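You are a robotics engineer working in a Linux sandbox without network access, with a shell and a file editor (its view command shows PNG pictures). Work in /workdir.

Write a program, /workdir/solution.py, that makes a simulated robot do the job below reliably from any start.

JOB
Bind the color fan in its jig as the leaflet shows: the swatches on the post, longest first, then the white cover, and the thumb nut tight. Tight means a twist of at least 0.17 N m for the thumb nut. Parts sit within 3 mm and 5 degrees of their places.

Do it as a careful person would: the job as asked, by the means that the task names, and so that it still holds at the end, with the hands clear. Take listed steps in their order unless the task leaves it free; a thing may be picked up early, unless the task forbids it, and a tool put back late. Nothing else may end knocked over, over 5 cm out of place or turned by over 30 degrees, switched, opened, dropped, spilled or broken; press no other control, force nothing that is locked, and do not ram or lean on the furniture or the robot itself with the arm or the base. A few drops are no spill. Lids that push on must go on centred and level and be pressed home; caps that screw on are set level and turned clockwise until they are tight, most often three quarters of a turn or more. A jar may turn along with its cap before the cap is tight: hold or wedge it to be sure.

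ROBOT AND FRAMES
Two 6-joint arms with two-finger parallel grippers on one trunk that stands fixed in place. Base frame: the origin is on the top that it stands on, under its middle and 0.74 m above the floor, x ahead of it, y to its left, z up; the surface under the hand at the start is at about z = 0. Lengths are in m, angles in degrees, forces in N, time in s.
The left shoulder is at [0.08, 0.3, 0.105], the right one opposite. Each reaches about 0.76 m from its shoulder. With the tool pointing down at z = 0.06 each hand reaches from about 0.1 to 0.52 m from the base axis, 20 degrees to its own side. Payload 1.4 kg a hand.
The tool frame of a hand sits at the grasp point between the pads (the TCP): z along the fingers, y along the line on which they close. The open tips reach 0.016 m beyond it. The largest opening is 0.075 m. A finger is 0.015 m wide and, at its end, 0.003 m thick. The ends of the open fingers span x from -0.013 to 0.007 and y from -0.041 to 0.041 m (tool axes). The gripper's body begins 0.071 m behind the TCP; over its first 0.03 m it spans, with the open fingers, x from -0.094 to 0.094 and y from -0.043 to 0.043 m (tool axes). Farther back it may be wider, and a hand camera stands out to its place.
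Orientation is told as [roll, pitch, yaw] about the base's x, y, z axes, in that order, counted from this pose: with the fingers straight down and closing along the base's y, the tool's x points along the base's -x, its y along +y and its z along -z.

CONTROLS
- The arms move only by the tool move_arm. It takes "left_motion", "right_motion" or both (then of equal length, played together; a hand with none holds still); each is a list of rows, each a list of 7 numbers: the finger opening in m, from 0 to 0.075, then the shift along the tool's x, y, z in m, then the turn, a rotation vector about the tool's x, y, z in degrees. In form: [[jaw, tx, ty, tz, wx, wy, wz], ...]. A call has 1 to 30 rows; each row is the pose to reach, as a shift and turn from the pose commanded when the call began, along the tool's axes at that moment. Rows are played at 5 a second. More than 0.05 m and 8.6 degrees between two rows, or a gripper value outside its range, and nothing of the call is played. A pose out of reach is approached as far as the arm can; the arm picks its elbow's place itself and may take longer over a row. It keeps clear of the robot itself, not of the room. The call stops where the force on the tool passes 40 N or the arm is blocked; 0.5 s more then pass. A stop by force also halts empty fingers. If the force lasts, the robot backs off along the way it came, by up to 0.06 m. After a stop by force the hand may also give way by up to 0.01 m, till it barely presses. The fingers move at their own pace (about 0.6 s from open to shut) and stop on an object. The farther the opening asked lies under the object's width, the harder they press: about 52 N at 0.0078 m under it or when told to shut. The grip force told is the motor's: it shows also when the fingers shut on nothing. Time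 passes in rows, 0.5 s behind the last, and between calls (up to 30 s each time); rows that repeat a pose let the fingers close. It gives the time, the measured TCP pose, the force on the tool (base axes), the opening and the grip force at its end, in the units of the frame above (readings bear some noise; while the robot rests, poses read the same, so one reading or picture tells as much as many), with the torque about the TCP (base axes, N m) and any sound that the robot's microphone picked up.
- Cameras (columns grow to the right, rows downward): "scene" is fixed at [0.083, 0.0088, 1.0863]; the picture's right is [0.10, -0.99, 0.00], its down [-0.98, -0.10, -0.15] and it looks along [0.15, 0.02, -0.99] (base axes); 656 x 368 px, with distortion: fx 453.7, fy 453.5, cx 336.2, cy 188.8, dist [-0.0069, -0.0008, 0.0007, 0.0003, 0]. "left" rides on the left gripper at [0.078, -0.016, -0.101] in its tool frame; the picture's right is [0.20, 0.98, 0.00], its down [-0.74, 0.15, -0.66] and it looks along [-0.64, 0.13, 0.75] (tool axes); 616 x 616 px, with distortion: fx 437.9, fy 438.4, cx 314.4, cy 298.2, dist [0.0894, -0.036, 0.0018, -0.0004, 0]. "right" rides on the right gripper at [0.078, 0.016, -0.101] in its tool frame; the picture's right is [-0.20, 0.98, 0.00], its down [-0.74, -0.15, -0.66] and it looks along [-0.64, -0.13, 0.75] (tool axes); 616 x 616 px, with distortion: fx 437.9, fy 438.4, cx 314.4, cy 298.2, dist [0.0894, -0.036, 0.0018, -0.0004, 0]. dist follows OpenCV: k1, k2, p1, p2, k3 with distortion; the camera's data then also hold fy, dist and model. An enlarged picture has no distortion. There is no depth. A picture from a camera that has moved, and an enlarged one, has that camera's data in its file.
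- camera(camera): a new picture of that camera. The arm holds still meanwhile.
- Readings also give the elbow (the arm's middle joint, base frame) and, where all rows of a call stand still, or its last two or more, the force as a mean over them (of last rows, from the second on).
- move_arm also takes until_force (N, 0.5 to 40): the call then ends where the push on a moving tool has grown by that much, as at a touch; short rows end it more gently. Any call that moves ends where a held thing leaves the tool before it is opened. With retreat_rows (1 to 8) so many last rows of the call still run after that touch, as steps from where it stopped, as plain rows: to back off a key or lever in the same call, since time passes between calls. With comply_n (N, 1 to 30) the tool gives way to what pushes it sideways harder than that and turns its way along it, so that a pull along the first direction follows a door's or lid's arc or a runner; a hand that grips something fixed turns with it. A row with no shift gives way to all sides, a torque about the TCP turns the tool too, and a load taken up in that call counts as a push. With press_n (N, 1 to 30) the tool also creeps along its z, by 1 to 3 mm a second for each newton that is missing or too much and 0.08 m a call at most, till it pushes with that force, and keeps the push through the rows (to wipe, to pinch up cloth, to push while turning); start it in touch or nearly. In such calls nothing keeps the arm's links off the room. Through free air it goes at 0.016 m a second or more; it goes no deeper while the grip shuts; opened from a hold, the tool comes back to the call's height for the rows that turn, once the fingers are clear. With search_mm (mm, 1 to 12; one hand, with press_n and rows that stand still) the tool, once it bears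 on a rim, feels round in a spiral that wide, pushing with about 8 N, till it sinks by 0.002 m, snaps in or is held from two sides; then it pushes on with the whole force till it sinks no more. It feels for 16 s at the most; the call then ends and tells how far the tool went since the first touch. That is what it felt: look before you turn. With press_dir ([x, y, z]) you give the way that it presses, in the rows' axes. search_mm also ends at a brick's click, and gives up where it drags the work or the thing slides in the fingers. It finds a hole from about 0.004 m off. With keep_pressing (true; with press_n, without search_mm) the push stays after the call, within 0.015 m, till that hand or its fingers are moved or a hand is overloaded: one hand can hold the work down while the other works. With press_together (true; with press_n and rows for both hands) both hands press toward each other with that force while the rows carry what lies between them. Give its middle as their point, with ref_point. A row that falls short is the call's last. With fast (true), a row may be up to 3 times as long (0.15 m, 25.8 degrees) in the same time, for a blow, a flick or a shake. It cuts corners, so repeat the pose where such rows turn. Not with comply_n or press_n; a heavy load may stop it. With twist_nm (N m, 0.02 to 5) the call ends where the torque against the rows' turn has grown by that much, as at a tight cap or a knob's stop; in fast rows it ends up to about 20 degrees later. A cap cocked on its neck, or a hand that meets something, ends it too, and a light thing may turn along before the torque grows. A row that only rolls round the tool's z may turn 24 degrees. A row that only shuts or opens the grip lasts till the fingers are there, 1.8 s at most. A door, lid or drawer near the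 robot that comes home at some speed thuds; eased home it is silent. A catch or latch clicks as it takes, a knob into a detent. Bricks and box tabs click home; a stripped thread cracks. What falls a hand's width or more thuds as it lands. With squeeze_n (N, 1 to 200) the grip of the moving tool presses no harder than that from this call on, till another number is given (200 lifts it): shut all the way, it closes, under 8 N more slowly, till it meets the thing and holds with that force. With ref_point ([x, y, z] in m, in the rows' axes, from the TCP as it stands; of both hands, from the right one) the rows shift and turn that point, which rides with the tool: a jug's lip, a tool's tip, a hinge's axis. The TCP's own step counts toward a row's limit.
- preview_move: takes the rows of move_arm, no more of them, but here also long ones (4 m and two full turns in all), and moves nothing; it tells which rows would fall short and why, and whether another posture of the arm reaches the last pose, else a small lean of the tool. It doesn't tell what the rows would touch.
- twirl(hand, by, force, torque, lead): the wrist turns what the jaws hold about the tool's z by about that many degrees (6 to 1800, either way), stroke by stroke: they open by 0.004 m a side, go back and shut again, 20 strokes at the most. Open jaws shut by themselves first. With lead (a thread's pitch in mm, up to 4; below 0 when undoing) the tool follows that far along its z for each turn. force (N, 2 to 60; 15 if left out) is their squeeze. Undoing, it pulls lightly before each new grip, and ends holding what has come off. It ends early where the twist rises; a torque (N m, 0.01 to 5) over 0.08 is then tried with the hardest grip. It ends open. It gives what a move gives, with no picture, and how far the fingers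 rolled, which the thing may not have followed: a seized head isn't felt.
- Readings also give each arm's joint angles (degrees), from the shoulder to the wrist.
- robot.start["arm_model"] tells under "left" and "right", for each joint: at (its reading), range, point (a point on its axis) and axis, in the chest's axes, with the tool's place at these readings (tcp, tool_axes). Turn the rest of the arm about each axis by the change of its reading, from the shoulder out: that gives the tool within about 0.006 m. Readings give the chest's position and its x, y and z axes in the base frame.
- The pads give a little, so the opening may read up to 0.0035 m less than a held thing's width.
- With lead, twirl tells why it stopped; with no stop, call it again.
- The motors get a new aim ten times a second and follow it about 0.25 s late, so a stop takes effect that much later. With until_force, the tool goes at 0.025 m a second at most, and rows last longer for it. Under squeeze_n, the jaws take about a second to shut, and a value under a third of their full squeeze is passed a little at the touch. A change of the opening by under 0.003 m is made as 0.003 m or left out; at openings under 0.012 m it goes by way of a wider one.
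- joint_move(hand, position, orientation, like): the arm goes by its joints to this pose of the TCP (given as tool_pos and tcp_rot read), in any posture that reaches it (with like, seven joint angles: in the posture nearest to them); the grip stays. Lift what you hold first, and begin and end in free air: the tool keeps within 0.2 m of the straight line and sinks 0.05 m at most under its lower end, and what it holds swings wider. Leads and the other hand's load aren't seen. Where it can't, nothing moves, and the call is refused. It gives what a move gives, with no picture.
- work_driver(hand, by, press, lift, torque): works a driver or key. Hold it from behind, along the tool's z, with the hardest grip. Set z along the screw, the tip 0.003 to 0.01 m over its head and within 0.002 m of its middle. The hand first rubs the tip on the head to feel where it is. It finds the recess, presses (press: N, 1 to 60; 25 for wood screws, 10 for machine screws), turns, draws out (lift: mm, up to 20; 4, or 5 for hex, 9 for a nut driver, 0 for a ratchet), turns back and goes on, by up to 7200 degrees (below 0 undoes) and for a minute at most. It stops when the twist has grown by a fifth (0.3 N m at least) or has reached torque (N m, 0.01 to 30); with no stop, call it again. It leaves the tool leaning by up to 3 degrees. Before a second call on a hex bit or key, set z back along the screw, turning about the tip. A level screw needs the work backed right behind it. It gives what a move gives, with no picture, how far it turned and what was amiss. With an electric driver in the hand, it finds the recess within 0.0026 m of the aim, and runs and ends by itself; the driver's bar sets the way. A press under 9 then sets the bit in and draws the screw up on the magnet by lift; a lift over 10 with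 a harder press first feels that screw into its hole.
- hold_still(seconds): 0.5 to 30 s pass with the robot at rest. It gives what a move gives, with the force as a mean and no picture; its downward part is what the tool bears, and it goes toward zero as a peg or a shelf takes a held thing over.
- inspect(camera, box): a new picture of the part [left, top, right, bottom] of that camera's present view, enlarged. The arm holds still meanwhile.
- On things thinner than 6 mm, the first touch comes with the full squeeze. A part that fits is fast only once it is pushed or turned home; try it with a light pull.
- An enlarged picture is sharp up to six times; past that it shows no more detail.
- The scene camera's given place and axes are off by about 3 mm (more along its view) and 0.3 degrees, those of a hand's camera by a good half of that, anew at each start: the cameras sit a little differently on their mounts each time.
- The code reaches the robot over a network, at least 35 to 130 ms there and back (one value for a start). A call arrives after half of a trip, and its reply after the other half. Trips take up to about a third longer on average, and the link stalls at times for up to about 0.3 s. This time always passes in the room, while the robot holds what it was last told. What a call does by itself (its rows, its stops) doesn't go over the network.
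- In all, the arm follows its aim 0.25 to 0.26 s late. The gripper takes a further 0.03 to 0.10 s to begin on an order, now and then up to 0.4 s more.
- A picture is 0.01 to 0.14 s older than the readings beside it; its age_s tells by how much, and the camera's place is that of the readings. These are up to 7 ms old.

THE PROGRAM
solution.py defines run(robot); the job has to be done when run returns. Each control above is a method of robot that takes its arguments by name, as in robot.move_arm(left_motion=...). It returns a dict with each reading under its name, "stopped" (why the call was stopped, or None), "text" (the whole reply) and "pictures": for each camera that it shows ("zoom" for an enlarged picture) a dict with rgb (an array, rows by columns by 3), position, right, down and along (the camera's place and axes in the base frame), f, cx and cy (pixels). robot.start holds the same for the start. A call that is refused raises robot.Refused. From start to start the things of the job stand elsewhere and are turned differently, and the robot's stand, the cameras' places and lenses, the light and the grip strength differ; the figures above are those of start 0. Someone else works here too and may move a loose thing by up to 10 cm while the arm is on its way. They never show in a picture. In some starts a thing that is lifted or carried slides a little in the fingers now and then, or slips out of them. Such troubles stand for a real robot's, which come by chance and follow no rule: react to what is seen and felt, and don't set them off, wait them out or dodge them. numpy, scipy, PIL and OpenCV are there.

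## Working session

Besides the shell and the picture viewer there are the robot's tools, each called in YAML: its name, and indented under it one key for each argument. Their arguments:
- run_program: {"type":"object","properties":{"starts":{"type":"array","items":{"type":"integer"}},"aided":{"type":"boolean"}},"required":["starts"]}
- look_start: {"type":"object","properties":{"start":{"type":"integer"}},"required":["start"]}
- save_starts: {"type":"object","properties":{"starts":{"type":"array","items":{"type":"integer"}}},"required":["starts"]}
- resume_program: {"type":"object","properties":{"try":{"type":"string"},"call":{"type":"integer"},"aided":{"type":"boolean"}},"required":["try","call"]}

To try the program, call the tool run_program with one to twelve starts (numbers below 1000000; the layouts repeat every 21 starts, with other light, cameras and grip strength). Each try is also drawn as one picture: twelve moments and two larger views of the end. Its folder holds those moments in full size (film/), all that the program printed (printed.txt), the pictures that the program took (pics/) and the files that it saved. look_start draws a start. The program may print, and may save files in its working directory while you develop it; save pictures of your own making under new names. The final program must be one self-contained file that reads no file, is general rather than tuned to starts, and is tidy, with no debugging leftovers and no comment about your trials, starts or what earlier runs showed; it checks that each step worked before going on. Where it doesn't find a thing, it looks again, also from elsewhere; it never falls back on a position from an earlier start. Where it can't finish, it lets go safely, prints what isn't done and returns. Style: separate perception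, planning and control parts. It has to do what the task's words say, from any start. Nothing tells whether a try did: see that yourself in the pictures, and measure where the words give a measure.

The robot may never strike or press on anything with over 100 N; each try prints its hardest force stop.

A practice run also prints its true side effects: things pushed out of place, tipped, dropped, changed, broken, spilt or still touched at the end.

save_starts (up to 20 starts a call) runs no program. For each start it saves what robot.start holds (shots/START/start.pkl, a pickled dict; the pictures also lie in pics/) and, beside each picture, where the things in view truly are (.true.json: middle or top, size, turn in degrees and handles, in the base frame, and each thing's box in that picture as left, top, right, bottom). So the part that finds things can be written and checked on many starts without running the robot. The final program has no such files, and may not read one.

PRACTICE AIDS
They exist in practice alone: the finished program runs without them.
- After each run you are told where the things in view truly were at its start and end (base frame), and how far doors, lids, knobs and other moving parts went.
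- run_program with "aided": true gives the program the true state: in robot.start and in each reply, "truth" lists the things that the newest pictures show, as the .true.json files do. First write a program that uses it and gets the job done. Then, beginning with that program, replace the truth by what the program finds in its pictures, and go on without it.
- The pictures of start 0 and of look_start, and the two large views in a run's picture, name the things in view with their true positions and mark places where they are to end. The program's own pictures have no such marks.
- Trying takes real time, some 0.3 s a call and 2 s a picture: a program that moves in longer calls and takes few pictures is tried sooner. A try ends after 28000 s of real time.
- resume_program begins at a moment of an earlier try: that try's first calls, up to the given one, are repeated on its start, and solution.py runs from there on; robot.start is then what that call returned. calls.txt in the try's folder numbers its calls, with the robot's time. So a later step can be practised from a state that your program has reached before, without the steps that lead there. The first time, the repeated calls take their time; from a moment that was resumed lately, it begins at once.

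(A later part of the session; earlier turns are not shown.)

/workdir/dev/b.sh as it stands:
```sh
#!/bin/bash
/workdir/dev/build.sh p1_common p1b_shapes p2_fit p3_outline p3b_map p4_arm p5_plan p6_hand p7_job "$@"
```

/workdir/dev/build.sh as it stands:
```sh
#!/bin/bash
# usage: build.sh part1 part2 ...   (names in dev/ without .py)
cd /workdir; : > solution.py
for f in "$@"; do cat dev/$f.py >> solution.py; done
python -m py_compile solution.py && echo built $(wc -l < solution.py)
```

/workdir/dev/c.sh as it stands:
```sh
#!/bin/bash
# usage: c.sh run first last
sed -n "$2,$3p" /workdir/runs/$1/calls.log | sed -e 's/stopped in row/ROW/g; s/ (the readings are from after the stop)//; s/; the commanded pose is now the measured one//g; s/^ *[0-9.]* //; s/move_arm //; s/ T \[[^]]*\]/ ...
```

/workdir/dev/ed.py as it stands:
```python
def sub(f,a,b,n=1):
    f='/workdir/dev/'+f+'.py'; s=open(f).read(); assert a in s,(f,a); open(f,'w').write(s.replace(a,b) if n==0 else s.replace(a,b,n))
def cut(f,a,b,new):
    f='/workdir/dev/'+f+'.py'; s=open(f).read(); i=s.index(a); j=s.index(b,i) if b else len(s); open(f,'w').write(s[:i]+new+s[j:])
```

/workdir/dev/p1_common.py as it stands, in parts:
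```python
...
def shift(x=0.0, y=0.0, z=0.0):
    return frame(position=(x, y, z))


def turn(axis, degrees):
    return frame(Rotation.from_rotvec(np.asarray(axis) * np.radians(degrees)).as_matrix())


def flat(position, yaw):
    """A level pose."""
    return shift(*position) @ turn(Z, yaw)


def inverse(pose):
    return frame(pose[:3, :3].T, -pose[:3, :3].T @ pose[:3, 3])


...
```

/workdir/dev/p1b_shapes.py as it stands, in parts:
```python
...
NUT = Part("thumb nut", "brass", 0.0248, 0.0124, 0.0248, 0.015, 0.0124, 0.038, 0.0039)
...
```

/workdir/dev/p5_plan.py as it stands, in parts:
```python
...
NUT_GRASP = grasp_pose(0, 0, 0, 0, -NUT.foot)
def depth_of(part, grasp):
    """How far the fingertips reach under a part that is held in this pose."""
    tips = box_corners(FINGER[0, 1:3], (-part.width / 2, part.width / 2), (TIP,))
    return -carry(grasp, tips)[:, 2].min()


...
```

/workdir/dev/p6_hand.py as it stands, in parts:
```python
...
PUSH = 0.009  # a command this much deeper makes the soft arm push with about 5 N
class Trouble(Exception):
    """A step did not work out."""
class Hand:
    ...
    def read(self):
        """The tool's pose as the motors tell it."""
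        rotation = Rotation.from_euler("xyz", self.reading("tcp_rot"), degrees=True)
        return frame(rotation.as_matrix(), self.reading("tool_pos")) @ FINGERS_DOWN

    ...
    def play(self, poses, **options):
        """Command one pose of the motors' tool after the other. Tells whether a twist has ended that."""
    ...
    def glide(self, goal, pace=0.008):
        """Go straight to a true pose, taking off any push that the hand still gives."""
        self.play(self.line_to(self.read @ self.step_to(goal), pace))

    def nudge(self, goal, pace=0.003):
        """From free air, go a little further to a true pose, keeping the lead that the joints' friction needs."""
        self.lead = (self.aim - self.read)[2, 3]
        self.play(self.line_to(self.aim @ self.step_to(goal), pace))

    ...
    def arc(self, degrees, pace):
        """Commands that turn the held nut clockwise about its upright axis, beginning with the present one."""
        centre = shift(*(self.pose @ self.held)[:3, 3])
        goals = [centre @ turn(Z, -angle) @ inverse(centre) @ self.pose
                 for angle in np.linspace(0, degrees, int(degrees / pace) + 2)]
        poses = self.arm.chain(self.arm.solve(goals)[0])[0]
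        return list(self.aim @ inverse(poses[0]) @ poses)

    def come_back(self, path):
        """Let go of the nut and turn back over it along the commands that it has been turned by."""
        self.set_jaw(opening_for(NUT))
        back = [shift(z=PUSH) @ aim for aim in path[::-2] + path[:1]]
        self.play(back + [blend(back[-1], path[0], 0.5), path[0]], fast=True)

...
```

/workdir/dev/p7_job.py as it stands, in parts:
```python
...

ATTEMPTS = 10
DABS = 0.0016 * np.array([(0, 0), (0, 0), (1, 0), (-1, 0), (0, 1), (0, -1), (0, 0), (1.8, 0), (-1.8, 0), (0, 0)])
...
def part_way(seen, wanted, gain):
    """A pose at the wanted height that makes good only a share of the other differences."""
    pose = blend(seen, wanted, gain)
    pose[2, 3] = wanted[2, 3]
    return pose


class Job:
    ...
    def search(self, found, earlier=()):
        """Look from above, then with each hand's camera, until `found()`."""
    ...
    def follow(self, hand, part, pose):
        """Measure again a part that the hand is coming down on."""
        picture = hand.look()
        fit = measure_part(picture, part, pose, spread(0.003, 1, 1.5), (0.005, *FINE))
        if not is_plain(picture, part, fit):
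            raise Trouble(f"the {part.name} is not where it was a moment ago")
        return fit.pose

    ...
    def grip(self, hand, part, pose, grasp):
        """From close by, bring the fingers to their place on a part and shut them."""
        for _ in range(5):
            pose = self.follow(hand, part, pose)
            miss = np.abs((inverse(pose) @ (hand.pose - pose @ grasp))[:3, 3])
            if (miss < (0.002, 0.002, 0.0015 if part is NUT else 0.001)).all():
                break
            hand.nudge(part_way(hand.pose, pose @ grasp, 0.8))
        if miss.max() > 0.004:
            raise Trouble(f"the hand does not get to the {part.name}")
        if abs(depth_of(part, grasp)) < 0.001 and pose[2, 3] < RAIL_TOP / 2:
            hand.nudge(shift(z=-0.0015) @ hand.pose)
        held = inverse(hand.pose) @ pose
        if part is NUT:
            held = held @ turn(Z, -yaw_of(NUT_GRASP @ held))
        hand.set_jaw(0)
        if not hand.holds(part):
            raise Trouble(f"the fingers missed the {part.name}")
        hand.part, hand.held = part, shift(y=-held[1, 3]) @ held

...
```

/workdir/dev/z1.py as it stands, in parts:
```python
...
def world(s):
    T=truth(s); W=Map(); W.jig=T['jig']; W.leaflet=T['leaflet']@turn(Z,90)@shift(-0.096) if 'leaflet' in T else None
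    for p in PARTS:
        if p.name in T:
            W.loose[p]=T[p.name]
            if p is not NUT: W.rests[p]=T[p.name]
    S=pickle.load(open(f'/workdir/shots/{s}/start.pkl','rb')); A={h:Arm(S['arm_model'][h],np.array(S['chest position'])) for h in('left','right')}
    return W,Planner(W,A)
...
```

```bash
cd /workdir; for s in 2 12 4 16; do n=$(grep STRAIN runs/022_start$s/log.txt | sed 's/ #\([0-9]*\).*/\1/'); echo "== $s"; grep -E "screw|gripped" runs/022_start$s/log.txt | awk '{printf "%s ", ($1=="gripped")? "z"$3 : ($5=="True"?"MET":"")}'; echo; python - $s $n <<'E'
import sys,re
s,n=sys.argv[1],int(sys.argv[2]); L=open(f'/workdir/runs/022_start{s}/calls.log').read().split('\n')
o=[]
for l in L[n-45:n]:
    m=re.search(r'(\d+)x jaw (\d+).* F (\[[^]]*\]) T (\[[^]]*\]) q (\[[^]]*\]) ([0-9.]+)',l)
    if m: o.append('%s%s:%.2f@%.0f'%('' if m.group(1)=='3' else m.group(1)+'x','' if m.group(2)=='0' else 'open',eval(m.group(4))[2],eval(m.group(5))[5]))
print(' '.join(o))
E
done
```

```text
== 2
z-0.2  z42.2  z42.7  z41.7  z41.6  z41.3  z40.2  z40.4  z39.4  z38.3  z38.1  z38.0 MET z37.7 
:0.02@-84 2x:0.05@-84 25x:0.05@82 1x:0.05@82 open:0.04@83 16xopen:-0.01@-84 :0.03@-84 2x:0.00@-84 25x:0.10@82 1x:0.02@82 open:0.02@82 16xopen:-0.01@-84 :0.00@-84 2x:0.00@-84 25x:0.10@82 1x:-0.03@82 open:0.01@82 16xopen:0.03@-84 :-0.05@-84 2x:0.00@-84 25x:-0.02@77 open:0.01@77 16xopen:-0.01@-84 1xopen:-0.03@-84 1xopen:-0.02@-85 :-0.01@-85 :0.14@-82 :0.18@-78 :0.17@-75 :0.25@-71 :0.27@-67 :0.31@-64 :0.35@-61 :0.34@-57 :0.35@-54 :0.27@-49 :0.17@-45 open:0.03@-44 9xopen:0.02@-84
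== 12
z-1.7  z42.5  z41.7  z41.4  z40.6  z39.5  z40.4  z40.1  z39.5  z40.1  z38.4  z38.0  z38.6 MET z37.6 
:-0.02@85 2x:0.06@85 25x:0.09@-82 1x:0.00@-82 open:0.02@-82 16xopen:0.01@85 1xopen:-0.02@85 :-0.01@85 2x:-0.01@85 25x:0.09@-81 1x:0.12@-81 open:0.10@-81 16xopen:-0.07@85 1xopen:-0.07@85 1xopen:-0.03@85 1xopen:-0.04@85 :-0.01@86 2x:-0.04@86 25x:-0.08@78 open:-0.01@78 4xopen:0.02@86 :0.02@86 :0.17@83 :0.23@80 :0.19@76 :0.24@73 :0.26@69 :0.34@66 :0.36@62 :0.37@59 :0.38@56 :0.35@52 :0.27@48 :0.26@44 :0.20@40 open:0.07@39 10xopen:-0.06@86
== 4
z1.3  z42.6  z42.3  z42.1  z39.7  z38.8  z38.7  z39.7  z39.3  z38.8  z37.9  z37.4  z36.6 MET z37.2 
25x:0.07@82 1x:0.00@82 open:0.00@82 16xopen:0.00@-83 1xopen:0.02@-83 :0.02@-83 2x:0.04@-83 25x:0.07@82 1x:0.08@82 open:0.02@83 16xopen:0.01@-82 :-0.06@-82 2x:-0.04@-82 25x:0.14@82 1x:0.13@82 open:0.06@82 16xopen:-0.07@-82 :0.00@-82 2x:0.02@-82 25x:-0.10@-73 open:-0.05@-73 4xopen:0.00@-83 1xopen:-0.07@-83 1xopen:0.08@-83 :0.03@-83 :0.14@-80 :0.18@-76 :0.20@-73 :0.21@-70 :0.25@-66 :0.27@-62 :0.34@-59 :0.35@-56 :0.38@-52 :0.39@-49 :0.49@-45 open:0.06@-43 9xopen:-0.02@-82
== 16
z-0.9  z42.4  z42.2  z41.1  z41.0  z40.3  z39.2  z38.9  z38.7  z37.7  z38.2  z36.8 MET z36.3 
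2x:-0.05@-82 25x:0.08@82 1x:0.07@82 open:0.01@82 16xopen:0.01@-82 :-0.04@-82 2x:0.00@-82 25x:0.05@82 1x:0.08@82 open:0.05@82 16xopen:-0.06@-82 :0.02@-82 2x:0.02@-82 25x:0.08@82 1x:0.06@82 open:0.00@82 16xopen:0.00@-82 1xopen:0.00@-82 :0.02@-82 2x:-0.07@-82 25x:-0.04@76 open:0.02@76 16xopen:-0.03@-82 2xopen:-0.02@-82 :0.00@-82 :0.19@-80 :0.17@-76 :0.21@-72 :0.29@-69 :0.27@-66 :0.32@-62 :0.31@-59 :0.25@-54 :0.23@-51 :0.30@-48 :0.34@-45 :0.41@-42 open:0.08@-39 10xopen:0.02@-82
```

```bash
cd /workdir; cat > /tmp/a.py <<'E'
exec(open('/workdir/dev/ed.py').read())
cut('p7_job','''        for _ in range(5):
            pose = self.follow(hand, part, pose)''','''        if abs(depth_of(part, grasp)) < 0.001 and pose''','''        def is_within(across, upward):
            miss = (inverse(pose) @ (hand.pose - pose @ grasp))[:3, 3]
            return (np.abs(miss) < (across, across, upward)).all()

        for _ in range(5):
            pose = self.follow(hand, part, pose)
            if is_within(0.002, 0.0015 if part is NUT else 0.001):
                break
            hand.nudge(part_way(hand.pose, pose @ grasp, 0.8))
        if not is_within(0.004, 0.003):
            raise Trouble(f"the hand does not get to the {part.name}")
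''')
sub('p7_job','ATTEMPTS = 10','ATTEMPTS = 12')
E
python /tmp/a.py; cat > dev/e11.py <<'E'

_t3=Job.tighten
def _undo(j,h,jig):
    nut=flat((h.pose@h.held)[:3,3],0); _t3(j,h,jig)
    nut=j.world.loose[NUT]
    def steps(deg,tag,stop=None):
        j.grip(h,NUT,nut,NUT_GRASP); path=h.arc(deg,-4 if deg<0 else 4); o=[]
        for aim in path[1:]:
            h.play([shift(z=-PUSH/2)@aim]*3); o.append('%.2f(%.1f)'%(h.twist,h.gap*1e3))
        print(tag,' '.join(o)); return path
    # turn the open hand forward first so that there is room to turn back
    h.held=inverse(h.pose)@nut; fwd=h.arc(90,7.5); h.play([shift(z=PUSH)@a for a in fwd]+[fwd[-1]]); nut=nut@turn(Z,-90)
    path=steps(-72,'UNDO'); h.come_back(path)
    h.glide(shift(z=0.03)@h.pose)
Job.tighten=_undo
E
dev/b.sh dbg trace e11
```

```text
built 1996
```

run_program:
  starts: [5,18,8,11,1,14]

```text
start 5: the program ran to its end; ended at 397 s after 316 calls; force stops 0; side effects: none; picture: runs/023_start5/film.png
truly, at the start (base frame, m): red swatch middle [0.549, -0.39, 0.014], turned -75.0 degrees; orange swatch middle [0.21, 0.087, 0.014], turned -17.0 degrees; yellow swatch middle [0.17, -0.043, 0.014], turned -17.0 degrees; green swatch middle [0.615, -0.372, 0.014], turned -75.0 degrees; blue swatch middle [0.19, 0.022, 0.014], turned -17.0 degrees; fan front cover middle [0.484, -0.407, 0.014], turned -75.0 degrees; thumb nut middle [0.709, -0.21, 0.008], turned 130.0 degrees; fan leaflet middle [0.558, 0.007, 0.133], turned -41.0 degrees; drying rest middle [0.19, 0.022, 0.006], turned -17.0 degrees; drying rest middle [0.549, -0.39, 0.006], turned -75.0 degrees; fan back cover middle [0.402, -0.164, 0.028], turned -45.0 degrees
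truly, at the end (base frame, m): red swatch middle [0.397, -0.159, 0.016], turned -45.0 degrees; orange swatch middle [0.392, -0.154, 0.02], turned -45.0 degrees; yellow swatch middle [0.387, -0.148, 0.024], turned -45.0 degrees; green swatch middle [0.382, -0.144, 0.028], turned -45.0 degrees; blue swatch middle [0.377, -0.139, 0.032], turned -45.0 degrees; fan front cover middle [0.372, -0.134, 0.036], turned -45.0 degrees; thumb nut middle [0.709, -0.21, 0.008], turned 130.0 degrees
Trouble: the thumb nut is not where it was a moment ago.
Not done: thumb nut.
real time 1799

start 18: the program ran to its end; ended at 510 s after 383 calls; force stops 0; side effects: none; picture: runs/023_start18/film.png
truly, at the start (base frame, m): red swatch middle [0.657, -0.455, 0.014], turned -36.0 degrees; orange swatch middle [0.23, -0.04, 0.014], turned -26.0 degrees; yellow swatch middle [0.169, -0.162, 0.014], turned -26.0 degrees; green swatch middle [0.697, -0.4, 0.014], turned -36.0 degrees; blue swatch middle [0.199, -0.101, 0.014], turned -26.0 degrees; fan front cover middle [0.617, -0.51, 0.014], turned -36.0 degrees; thumb nut middle [0.315, -0.159, 0.008], turned 64.0 degrees; fan leaflet middle [0.662, -0.058, 0.133], turned -59.0 degrees
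truly, at the end (base frame, m): red swatch middle [0.468, -0.23, 0.016], turned -45.0 degrees; orange swatch middle [0.463, -0.225, 0.02], turned -45.0 degrees; yellow swatch middle [0.458, -0.22, 0.024], turned -45.0 degrees; green swatch middle [0.453, -0.215, 0.028], turned -45.0 degrees; blue swatch middle [0.448, -0.21, 0.032], turned -44.0 degrees; fan front cover middle [0.443, -0.205, 0.036], turned -45.0 degrees; thumb nut middle [0.419, -0.182, 0.045], turned -141.0 degrees; drying rest middle [0.199, -0.101, 0.006], turned -26.0 degrees
 SEATED True thumb nut [  0.38  -0.45   0.26 |  0.36  0.83 -0.00] p101 0.93 br 18/18 en 33/36 ho 20/24 si 20/20 t=503
The fan is bound and its nut is tight.
real time 3372

start 8: the program ran to its end; ended at 608 s after 400 calls; force stops 0; side effects: none; picture: runs/023_start8/film.png
truly, at the start (base frame, m): red swatch middle [0.224, -0.377, 0.014], turned -109.0 degrees; orange swatch middle [0.402, 0.151, 0.014], turned -70.0 degrees; yellow swatch middle [0.274, 0.105, 0.014], turned -70.0 degrees; green swatch middle [0.289, -0.399, 0.014], turned -109.0 degrees; blue swatch middle [0.338, 0.128, 0.014], turned -70.0 degrees; fan front cover middle [0.16, -0.355, 0.014], turned -109.0 degrees; thumb nut middle [0.392, -0.018, 0.008], turned -120.0 degrees; drying rest middle [0.224, -0.377, 0.006], turned -109.0 degrees; drying rest middle [0.338, 0.128, 0.006], turned -70.0 degrees; fan back cover middle [0.318, -0.15, 0.028], turned -90.0 degrees
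truly, at the end (base frame, m): red swatch middle [0.318, -0.143, 0.016], turned -90.0 degrees; orange swatch middle [0.318, -0.136, 0.02], turned -90.0 degrees; yellow swatch middle [0.318, -0.129, 0.024], turned -90.0 degrees; green swatch middle [0.318, -0.122, 0.028], turned -90.0 degrees; blue swatch middle [0.318, -0.115, 0.032], turned -90.0 degrees; fan front cover middle [0.318, -0.108, 0.036], turned -90.0 degrees; thumb nut middle [0.318, -0.075, 0.045], turned 48.0 degrees; drying rest middle [0.224, -0.377, 0.006], turned -109.0 degrees; fan back cover middle [0.318, -0.15, 0.028], turned -90.0 degrees
 SEATED True thumb nut [ -0.27  -0.32  -0.71 |  0.42 -0.22  0.00] p104 0.92 br 18/18 en 35/36 ho 20/24 si 17/20 t=601
The fan is bound and its nut is tight.
real time 3928

start 11: the program ran to its end; ended at 555 s after 406 calls; force stops 0; side effects: none; picture: runs/023_start11/film.png
truly, at the start (base frame, m): red swatch middle [0.578, -0.51, 0.014], turned -77.0 degrees; orange swatch middle [0.299, -0.032, 0.014], turned -69.0 degrees; yellow swatch middle [0.172, -0.081, 0.014], turned -69.0 degrees; green swatch middle [0.644, -0.495, 0.014], turned -77.0 degrees; blue swatch middle [0.236, -0.057, 0.014], turned -69.0 degrees; fan front cover middle [0.511, -0.525, 0.014], turned -77.0 degrees; thumb nut middle [0.429, -0.07, 0.008], turned -70.0 degrees; drying rest middle [0.236, -0.057, 0.006], turned -69.0 degrees; drying rest middle [0.578, -0.51, 0.006], turned -77.0 degrees; fan leaflet middle [0.665, -0.05, 0.133], turned -34.0 degrees
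truly, at the end (base frame, m): red swatch middle [0.467, -0.23, 0.016], turned -45.0 degrees; orange swatch middle [0.462, -0.225, 0.02], turned -45.0 degrees; yellow swatch middle [0.458, -0.22, 0.024], turned -45.0 degrees; green swatch middle [0.453, -0.215, 0.028], turned -44.0 degrees; blue swatch middle [0.448, -0.21, 0.032], turned -45.0 degrees; fan front cover middle [0.443, -0.205, 0.036], turned -45.0 degrees; thumb nut middle [0.419, -0.182, 0.045], turned -44.0 degrees
 SEATED True thumb nut [  0.40  -0.44   0.32 |  0.38  0.64 -0.00] p109 0.88 br 18/18 en 34/36 ho 18/24 si 16/20 t=549
The fan is bound and its nut is tight.
real time 3587

start 1: the program ran to its end; ended at 796 s after 578 calls; force stops 0; side effects: none; picture: runs/023_start1/film.png
truly, at the start (base frame, m): red swatch middle [0.301, -0.375, 0.014], turned -92.0 degrees; orange swatch middle [0.438, 0.213, 0.014], turned -60.0 degrees; yellow swatch middle [0.321, 0.144, 0.014], turned -60.0 degrees; green swatch middle [0.369, -0.377, 0.014], turned -92.0 degrees; blue swatch middle [0.38, 0.178, 0.014], turned -60.0 degrees; fan front cover middle [0.233, -0.373, 0.014], turned -92.0 degrees; thumb nut middle [0.132, -0.003, 0.008], turned -165.0 degrees; drying rest middle [0.38, 0.178, 0.006], turned -60.0 degrees; drying rest middle [0.301, -0.375, 0.006], turned -92.0 degrees; fan leaflet middle [0.585, -0.186, 0.133], turned -103.0 degrees; fan back cover middle [0.318, -0.1, 0.028], turned -90.0 degrees
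truly, at the end (base frame, m): red swatch middle [0.318, -0.096, 0.018], turned -89.0 degrees; orange swatch middle [0.318, -0.089, 0.021], turned -89.0 degrees; yellow swatch middle [0.318, -0.082, 0.025], turned -89.0 degrees; green swatch middle [0.318, -0.075, 0.029], turned -89.0 degrees; blue swatch middle [0.318, -0.068, 0.033], turned -89.0 degrees; fan front cover middle [0.318, -0.061, 0.037], turned -89.0 degrees; thumb nut middle [0.318, -0.028, 0.046], turned 5.0 degrees; drying rest middle [0.301, -0.375, 0.006], turned -92.0 degrees
 SEATED True thumb nut [  1.38   0.32  -1.61 | -0.08  1.92  0.01] p150 0.82 br 18/18 en 26/36 ho 20/24 si 16/20 t=789
The fan is bound and its nut is tight.
real time 4834

start 14: the program ran to its end; ended at 375 s after 178 calls; force stops 0; side effects: none; picture: runs/023_start14/film.png
truly, at the start (base frame, m): red swatch middle [0.349, -0.381, 0.014], turned -108.0 degrees; orange swatch middle [0.414, 0.091, 0.014], turned -120.0 degrees; yellow swatch middle [0.297, 0.159, 0.014], turned -120.0 degrees; green swatch middle [0.413, -0.402, 0.014], turned -108.0 degrees; blue swatch middle [0.355, 0.125, 0.014], turned -120.0 degrees; fan front cover middle [0.284, -0.36, 0.014], turned -108.0 degrees; thumb nut middle [0.165, -0.204, 0.008], turned -27.0 degrees; drying rest middle [0.349, -0.381, 0.006], turned -108.0 degrees; drying rest middle [0.355, 0.125, 0.006], turned -120.0 degrees; fan back cover middle [0.318, -0.1, 0.028], turned -90.0 degrees; fan leaflet middle [0.608, -0.126, 0.133], turned -93.0 degrees
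truly, at the end (base frame, m): red swatch middle [0.318, -0.092, 0.016], turned -90.0 degrees; orange swatch middle [0.318, -0.086, 0.02], turned -90.0 degrees; yellow swatch middle [0.297, 0.159, 0.014], turned -120.0 degrees; green swatch middle [0.413, -0.402, 0.014], turned -108.0 degrees; blue swatch middle [0.355, 0.125, 0.014], turned -120.0 degrees; fan front cover middle [0.284, -0.36, 0.014], turned -108.0 degrees; thumb nut middle [0.165, -0.204, 0.008], turned -27.0 degrees; drying rest middle [0.349, -0.381, 0.006], turned -108.0 degrees
 locate p47 (321 209 12.2 y-120.3 l0.1) 1.00 en 18/18 ho 24/24 si 106/106
Not done: yellow swatch, green swatch, blue swatch, white cover, thumb nut.
real time 1319
```

```bash
cd /workdir
grep -H -E "UNDO|STRAIN" runs/023*/log.txt | sed 's/runs.023_//; s/.log.txt//; s/ free .*//' | cut -c1-260; echo == 14; awk '/PLAN yellow/{f=1} f' runs/023_start14/log.txt | cut -c1-110 | head -14; echo == 5; awk '/PLAN thumb/{f=1} f' runs/023_start5/log.txt | grep -v '!' | cut -c1-125 | head -40
```

```text
start1: #476 STRAIN 0.33
start1: #543 STRAIN 0.33
start1:UNDO -0.23(23.7) -0.26(23.7) -0.25(23.7) -0.20(23.3) -0.28(23.3) -0.38(23.3) -0.37(23.3) -0.37(23.3) -0.33(23.3) -0.24(23.3) -0.24(23.3) -0.20(23.3) -0.18(23.3) -0.16(23.3) -0.10(23.3) -0.16(23.3) -0.13(23.3) -0.08(23.3) -0.08(23.3)
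start11: #375 STRAIN 0.34
start11:UNDO -0.28(23.0) -0.30(23.0) -0.30(23.0) -0.24(23.0) -0.21(23.0) -0.18(23.0) -0.18(23.0) -0.14(23.0) -0.15(23.0) -0.17(23.0) -0.10(23.0) -0.12(23.0) -0.05(23.0) -0.10(23.0) -0.05(23.0) -0.08(23.0) -0.05(23.0) -0.03(23.0) -0.06(23.0)
start18: #350 STRAIN 0.40
start18:UNDO -0.31(23.5) -0.34(23.5) -0.36(23.5) -0.26(23.5) -0.27(23.5) -0.31(23.5) -0.23(23.5) -0.19(23.5) -0.16(23.5) -0.13(23.5) -0.13(23.5) -0.07(23.5) -0.13(23.5) -0.10(23.5) -0.08(23.5) -0.08(23.5) -0.06(23.5) -0.04(23.5) -0.06(23.5)
start8: #367 STRAIN 0.36
start8:UNDO -0.30(23.8) -0.37(23.8) -0.33(23.8) -0.34(23.8) -0.28(23.8) -0.22(23.8) -0.24(23.8) -0.18(23.8) -0.16(23.8) -0.16(23.8) -0.14(23.8) -0.12(23.8) -0.07(23.8) -0.10(23.8) -0.07(23.8) -0.06(23.8) -0.08(23.8) -0.04(23.8) -0.06(23.8)
== 14
#112 PLAN yellow swatch left x15 h0 p10 r0 d2.5 
 calibrated left p35 0.60 en 15/77 pi 14/32 po 0/23 si 129/131 [ -5.12  -3.20   0.91 | -0.47 -4.07  3.07]
 locate p36 (324 190 13.6 y-120.1 l0.3) 0.98 en 39/42 ho 24/24 si 137/138
#120 PLAN yellow swatch right x40 h-180 p20 r0 d2.5 
 locate p37 (320 210 15.3 y-120.2 l0.3) 1.00 en 18/18 ho 24/24 si 107/107
#126 PLAN yellow swatch left x5 h0 p-0 r0 d2.5 
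 locate p38 (324 189 13.2 y-120.0 l0.3) 0.96 en 34/42 ho 24/24 si 137/138
#131 PLAN yellow swatch right x40 h-180 p20 r0 d2.5 
 locate p39 (321 209 14.0 y-120.3 l0.2) 1.00 en 19/19 ho 24/24 si 108/108
#136 PLAN yellow swatch left x5 h0 p-0 r0 d2.5 
 locate p40 (323 189 12.7 y-120.2 l0.4) 0.97 en 35/42 ho 24/24 si 138/138
#141 PLAN yellow swatch right x40 h-180 p20 r0 d2.5 
 locate p41 (320 210 13.5 y-120.3 l0.3) 1.00 en 21/21 ho 24/24 si 110/110
#146 PLAN yellow swatch left x5 h0 p-0 r0 d2.5 
== 5
#234 PLAN thumb nut right x0 h-20 p45 r0 d-3.9 (320 0 0.0 y-60.0 l0.0)
 locate p77 (708 -209 -0.5 y-0.0 l0.4) 0.98 br 20/22 en 18/18 ho 24/24 si 19/19
Trouble: the thumb nut is not where it was a moment ago.
#241 PLAN thumb nut right x0 h-20 p45 r0 d-3.9 (320 0 0.0 y-60.0 l0.0)
 locate p79 (708 -208 1.4 y0.0 l0.4) 0.97 br 20/22 en 18/18 ho 24/24 si 16/16
 follow (707 -208 -0.8 y0.0 l0.3) tips [ 1.9 -0.2 36.1] p80 0.96 br 21/22 en 33/36 ho 24/24 si 20/20
Trouble: the thumb nut is not where it was a moment ago.
#249 PLAN thumb nut right x0 h-20 p45 r0 d-3.9 (260 -30 0.0 y-30.0 l0.0)
 locate p82 (708 -208 1.0 y0.0 l0.3) 0.97 br 20/22 en 18/18 ho 24/24 si 15/15
 follow (707 -208 -0.5 y-0.0 l0.3) tips [ 0.7 -0.9 33.9] p83 0.97 br 21/22 en 34/36 ho 24/24 si 20/20
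Trouble: the thumb nut is not where it was a moment ago.
#257 PLAN thumb nut right x0 h-20 p45 r0 d-3.9 (260 -30 0.0 y-30.0 l0.0)
 locate p85 (707 -207 -0.5 y-0.0 l0.1) 0.97 br 20/22 en 18/18 ho 24/24 si 12/12
Trouble: the thumb nut is not where it was a moment ago.
#263 PLAN thumb nut right x0 h-20 p45 r0 d-3.9 (260 -30 0.0 y-30.0 l0.0)
 locate p87 (708 -208 0.2 y-0.0 l0.1) 0.98 br 20/22 en 24/24 ho 24/24 si 20/20
 follow (708 -207 -0.3 y-0.0 l0.2) tips [ 1.1  0.3 37.8] p88 0.96 br 21/22 en 33/36 ho 24/24 si 20/20
Trouble: the thumb nut is not where it was a moment ago.
#271 PLAN thumb nut right x0 h-40 p45 r-10 d-1.0 (260 -30 0.0 y-60.0 l0.0)
 locate p90 (706 -208 -0.9 y-0.0 l0.2) 0.99 br 21/22 en 22/22 ho 24/24 si 13/13
Trouble: the thumb nut is not where it was a moment ago.
#277 PLAN thumb nut right x0 h-20 p45 r0 d-3.9 (320 0 0.0 y-60.0 l0.0)
 locate p92 (707 -205 0.8 y-0.1 l0.1) 0.96 br 20/22 en 34/36 ho 24/24 si 20/20
 follow (707 -206 -1.3 y-0.0 l0.1) tips [ 1.9  0.7 37.5] p93 0.95 br 21/22 en 32/36 ho 24/24 si 20/20
Trouble: the thumb nut is not where it was a moment ago.
#285 PLAN thumb nut right x0 h-40 p45 r-10 d-1.0 (260 -30 0.0 y-60.0 l0.0)
 locate p95 (707 -208 -0.3 y-0.0 l0.1) 0.98 br 21/23 en 22/22 ho 24/24 si 13/13
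Trouble: the thumb nut is not where it was a moment ago.
#291 PLAN thumb nut right x0 h-20 p45 r0 d-3.9 (320 0 0.0 y-60.0 l0.0)
 locate p97 (707 -206 -0.2 y-0.0 l0.1) 0.97 br 20/23 en 23/23 ho 24/24 si 20/20
 follow (707 -205 -1.1 y-0.0 l0.2) tips [ 1.5  0.  37.3] p98 0.97 br 21/22 en 34/36 ho 24/24 si 20/20
Trouble: the thumb nut is not where it was a moment ago.
#299 PLAN thumb nut right x0 h-10 p45 r10 d-1.0 (260 -30 0.0 y-30.0 l0.0)
 locate p100 (707 -209 -1.6 y-0.0 l0.1) 0.97 br 20/23 en 23/23 ho 24/24 si 19/19
 follow (707 -209 0.3 y-0.0 l0.3) tips [ 0.3  1.3 32.1] p101 0.92 br 21/23 en 30/36 ho 24/24 si 20/20
Trouble: the thumb nut is not where it was a moment ago.
#307 PLAN thumb nut right x0 h0 p45 r10 d-1.0 (320 -210 0.0 y-60.0 l0.0)
 locate p103 (707 -205 0.7 y0.0 l0.1) 0.97 br 20/23 en 27/27 ho 24/24 si 20/20
#309 PLAN thumb nut right x0 h-40 p45 r-10 d-1.0 (260 -30 0.0 y-60.0 l0.0)
 locate p104 (707 -208 0.6 y-0.0 l0.1) 0.95 br 10/13 en 18/18 ho 24/24 si 11/11
```

```bash
cd /workdir; grep -E "PLAN|Trouble|SEATED|TIGHTEN|MET|True|STRAIN" runs/023_start1/log.txt | cut -c1-150; for s in 18 8 11; do echo == $s; grep -E "Trouble|SEATED False" runs/023_start$s/log.txt | cut -c1-150; done
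```

```text
#16 PLAN red swatch right x20 h-180 p-0 r0 d2.5 
 SEATED True red swatch [  0.51   0.02   0.63 |  1.02 -3.19 -0.50] p10 0.70 en 18/21 ho 7/24 si 73/95 t=50
#46 PLAN orange swatch left x15 h0 p10 r0 d2.5 
 SEATED True orange swatch [ -0.32   0.47   0.59 |  0.06  0.07 -0.10] p24 0.94 en 38/42 ho 16/24 si 152/152 t=101
#84 PLAN yellow swatch left x10 h0 p10 r0 d2.5 
 SEATED True yellow swatch [  0.03   0.01   0.97 |  0.05  0.17  0.15] p36 0.95 en 39/42 ho 17/24 si 138/138 t=131
#115 PLAN green swatch right x35 h-180 p-0 r0 d2.5 
 SEATED True green swatch [  0.20   0.37  -0.02 | -0.00 -0.47 -0.01] p47 0.77 en 21/21 ho 18/24 si 83/113 t=189
#151 PLAN blue swatch left x30 h0 p10 r0 d2.5 
 SEATED True blue swatch [ -1.06  -0.49   1.50 | -0.04  0.46 -0.06] p59 0.90 en 35/42 ho 14/24 si 110/110 t=239
#185 PLAN white cover right x30 h-180 p10 r0 d-0.0 
 SEATED True white cover [  0.27   0.30   0.52 |  0.07 -0.03 -0.04] p69 0.94 en 41/42 ho 15/24 si 96/96 t=281
#214 PLAN thumb nut right x0 h-70 p-0 r0 d-3.9 
#217 PLAN thumb nut left x0 h80 p-0 r0 d-3.9 
TIGHTEN at 240 [ -0.08   0.30  43.18 |  0.23 -0.66 150.17] lag [ 0.4 -1.8  5.6]
 #457 screw 90 met True free [0.04]
 #476 STRAIN 0.33 free [0.08, 0.09, 0.12, 0.07, 0.09, 0.08, 0.08, 0.08, 0.12, 0.09, 0.11, 0.08, 0.1, 0.08, 0.1, 0.08, 0.08, 0.07, 0.08, 0.09, 0.08, 0.
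Trouble: the thumb nut is not where it was a moment ago.
#480 PLAN thumb nut right x0 h-50 p-0 r0 d-3.9 
#485 PLAN thumb nut right x0 h-30 p-0 r0 d-3.9 
TIGHTEN at 505 [ -4.77   8.44  44.15 |  0.58  2.25 -134.10] lag [20.5  9.7  3.5]
 #510 screw 180 met True free []
Trouble: the thumb nut is not where it was a moment ago.
#512 PLAN thumb nut right x0 h160 p-0 r0 d-3.9 
TIGHTEN at 522 [  2.62  -0.75  38.49 | -0.88 -0.59 64.65] lag [1.8 0.3 0.7]
 #527 screw 180 met True free []
 #543 STRAIN 0.33 free []
 SEATED True thumb nut [  1.38   0.32  -1.61 | -0.08  1.92  0.01] p150 0.82 br 18/18 en 26/36 ho 20/24 si 16/20 t=789
== 18
== 8
== 11
Trouble: stopped in row 4 (right hand): the held thing left the tool; the commanded pose is now the measured one.
```

```bash
cd /workdir; awk '/STRAIN/{f=1} f' runs/023_start1/log.txt | grep -v '^   !' | cut -c1-175 | head -42; sed -n 1,2p runs/023_start14/log.txt | cut -c1-300;  python dev/v.py 023_start14 35 35r 36; mv m.png m1.png; python dev/v.py 023_start5 78 81 81r; python -c "
import cv2,numpy as np
cv2.imwrite('m.png',np.vstack([cv2.imread('m1.png'),cv2.imread('m.png')]))"
```

```text
 #476 STRAIN 0.33 free [0.08, 0.09, 0.12, 0.07, 0.09, 0.08, 0.08, 0.08, 0.12, 0.09, 0.11, 0.08, 0.1, 0.08, 0.1, 0.08, 0.08, 0.07, 0.08, 0.09, 0.08, 0.08, 0.06, 0.04]
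Trouble: the thumb nut is not where it was a moment ago.
#480 PLAN thumb nut right x0 h-50 p-0 r0 d-3.9 
 locate p130 (324 -7 40.4 y60.0 l0.2) 0.95 br 18/18 en 34/35 ho 22/24 si 18/20
#485 PLAN thumb nut right x0 h-30 p-0 r0 d-3.9 
 locate p131 (325 -8 39.9 y60.0 l0.3) 0.96 br 18/18 en 36/36 ho 22/24 si 18/20
 follow (326 -7 40.5 y60.0 l0.4) tips [ 0.2  0.8 27.9] p132 0.96 br 18/18 en 36/36 ho 22/24 si 18/20
 follow (324 -5 40.2 y60.0 l0.2) tips [-1.1 -1.  10.8] p133 0.94 br 19/19 en 36/36 ho 20/24 si 18/20
 follow (325 -7 39.9 y60.0 l0.4) tips [-0.1 -1.2  4.5] p134 0.97 br 20/20 en 36/36 ho 21/24 si 20/20
 gripped z 39.5
 held [ -0.23   0.03  19.32 depth -3.2 p136 0.93 br 15/15 en 32/32 ho 19/24
 #500 post [  6.83 -19.63  69.49 | -0.97 -4.42 -136.12] lag [0. 0. 0.] held [-0.2  0.  19.3] jig [ 0.2  1.8 -0.5] | p137 0.97 br 13/13 en 32/32 ho 22/24 | p137 0.70 en 49/49 p
 #502 post [ -7.22   9.92  58.59 |  0.27  3.31 -133.98] lag [9.2 5.5 1.2] held [-0.2  0.  19.3] jig [ 1.3  1.2 -0.6] | p138 0.97 br 13/13 en 32/32 ho 22/24 | p138 0.84 en 27/3
 #504 post [ -4.39  10.64  48.71 |  0.41  1.75 -134.30] lag [16.1  6.7 -0.1] held [-0.2  0.  19.3] jig [ 1.9  0.6 -0.2] | p139 0.97 br 13/13 en 32/32 ho 22/24 | p139 0.93 en 2
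 #505 nudged [ -4.77   8.44  44.15 |  0.58  2.25 -134.10] lag [20.5  9.7  3.5]
TIGHTEN at 505 [ -4.77   8.44  44.15 |  0.58  2.25 -134.10] lag [20.5  9.7  3.5]
 #510 screw 180 met True free []
Trouble: the thumb nut is not where it was a moment ago.
#512 PLAN thumb nut right x0 h160 p-0 r0 d-3.9 
 locate p141 (315 -21 36.2 y-0.0 l0.8) 0.97 br 17/17 en 35/36 ho 23/24 si 19/20
 follow (314 -20 37.1 y134.7 l1.0) tips [-2.1 -0.8 24.4] p142 0.91 br 18/18 en 36/36 ho 16/24 si 19/20
 follow (313 -20 37.0 y134.7 l0.8) tips [-1.7 -1.8 14.8] p143 0.93 br 18/18 en 34/36 ho 20/24 si 19/20
 follow (313 -20 37.1 y134.7 l0.8) tips [-0.1  0.5  2.5] p144 0.94 br 19/19 en 34/36 ho 20/24 si 20/20
 gripped z 37.1
 #522 post [  2.62  -0.75  38.49 | -0.88 -0.59 64.65] lag [1.8 0.3 0.7] held [-0.1  0.  18.5] jig [-0.5  0.5 -1.6] | p145 0.94 br 13/13 en 29/29 ho 20/24 | p145 0.88 en 119/12
TIGHTEN at 522 [  2.62  -0.75  38.49 | -0.88 -0.59 64.65] lag [1.8 0.3 0.7]
 #527 screw 180 met True free []
 follow (313 -22 37.1 y135.1 l0.5) tips [ 0.9 -1.2  3.9] p146 0.96 br 19/19 en 35/36 ho 22/24 si 19/20
 gripped z 38.5
 #543 STRAIN 0.33 free []
 follow (314 -22 36.9 y45.1 l0.2) tips [-1.   0.9  9.6] p147 0.85 br 19/19 en 34/36 ho 12/24 si 19/20
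 follow (313 -20 37.3 y45.1 l0.8) tips [-1.7 -2.1  5.2] p148 0.98 br 19/19 en 35/36 ho 24/24 si 19/20
 follow (313 -20 36.9 y45.0 l1.0) tips [ 0.3 -0.5  4.7] p149 0.97 br 19/19 en 36/36 ho 21/24 si 20/20
 gripped z 38.4
UNDO -0.23(23.7) -0.26(23.7) -0.25(23.7) -0.20(23.3) -0.28(23.3) -0.38(23.3) -0.37(23.3) -0.37(23.3) -0.33(23.3) -0.24(23.3) -0.24(23.3) -0.20(23.3) -0.18(23.3) -0.16(23.3) -0
 SEATED True thumb nut [  1.38   0.32  -1.61 | -0.08  1.92  0.01] p150 0.82 br 18/18 en 26/36 ho 20/24 si 16/20 t=789
The fan is bound and its nut is tight.
real time 4834
overview 10 pics jig (314 -22 0.0 y-90.0 l0.0) leaflet (511 -122 0.0 y-2.6 l0.0) red(367 -312 12.0 y-108.0 l0.0) orange(443 144 12.0 y-120.0 l0.0) yellow(322 205 12.0 y-120.0 l0.0) green(425 -352 12.0 y-108.0 l0.0) blue(374 159 12.0 y-120.0 l0.0) white(292 -326 12.0 y-108.0 l0.0) brass(164 -200 0.0 
#12 PLAN red swatch right x20 h-180 p-0 r0 d2.5 
```

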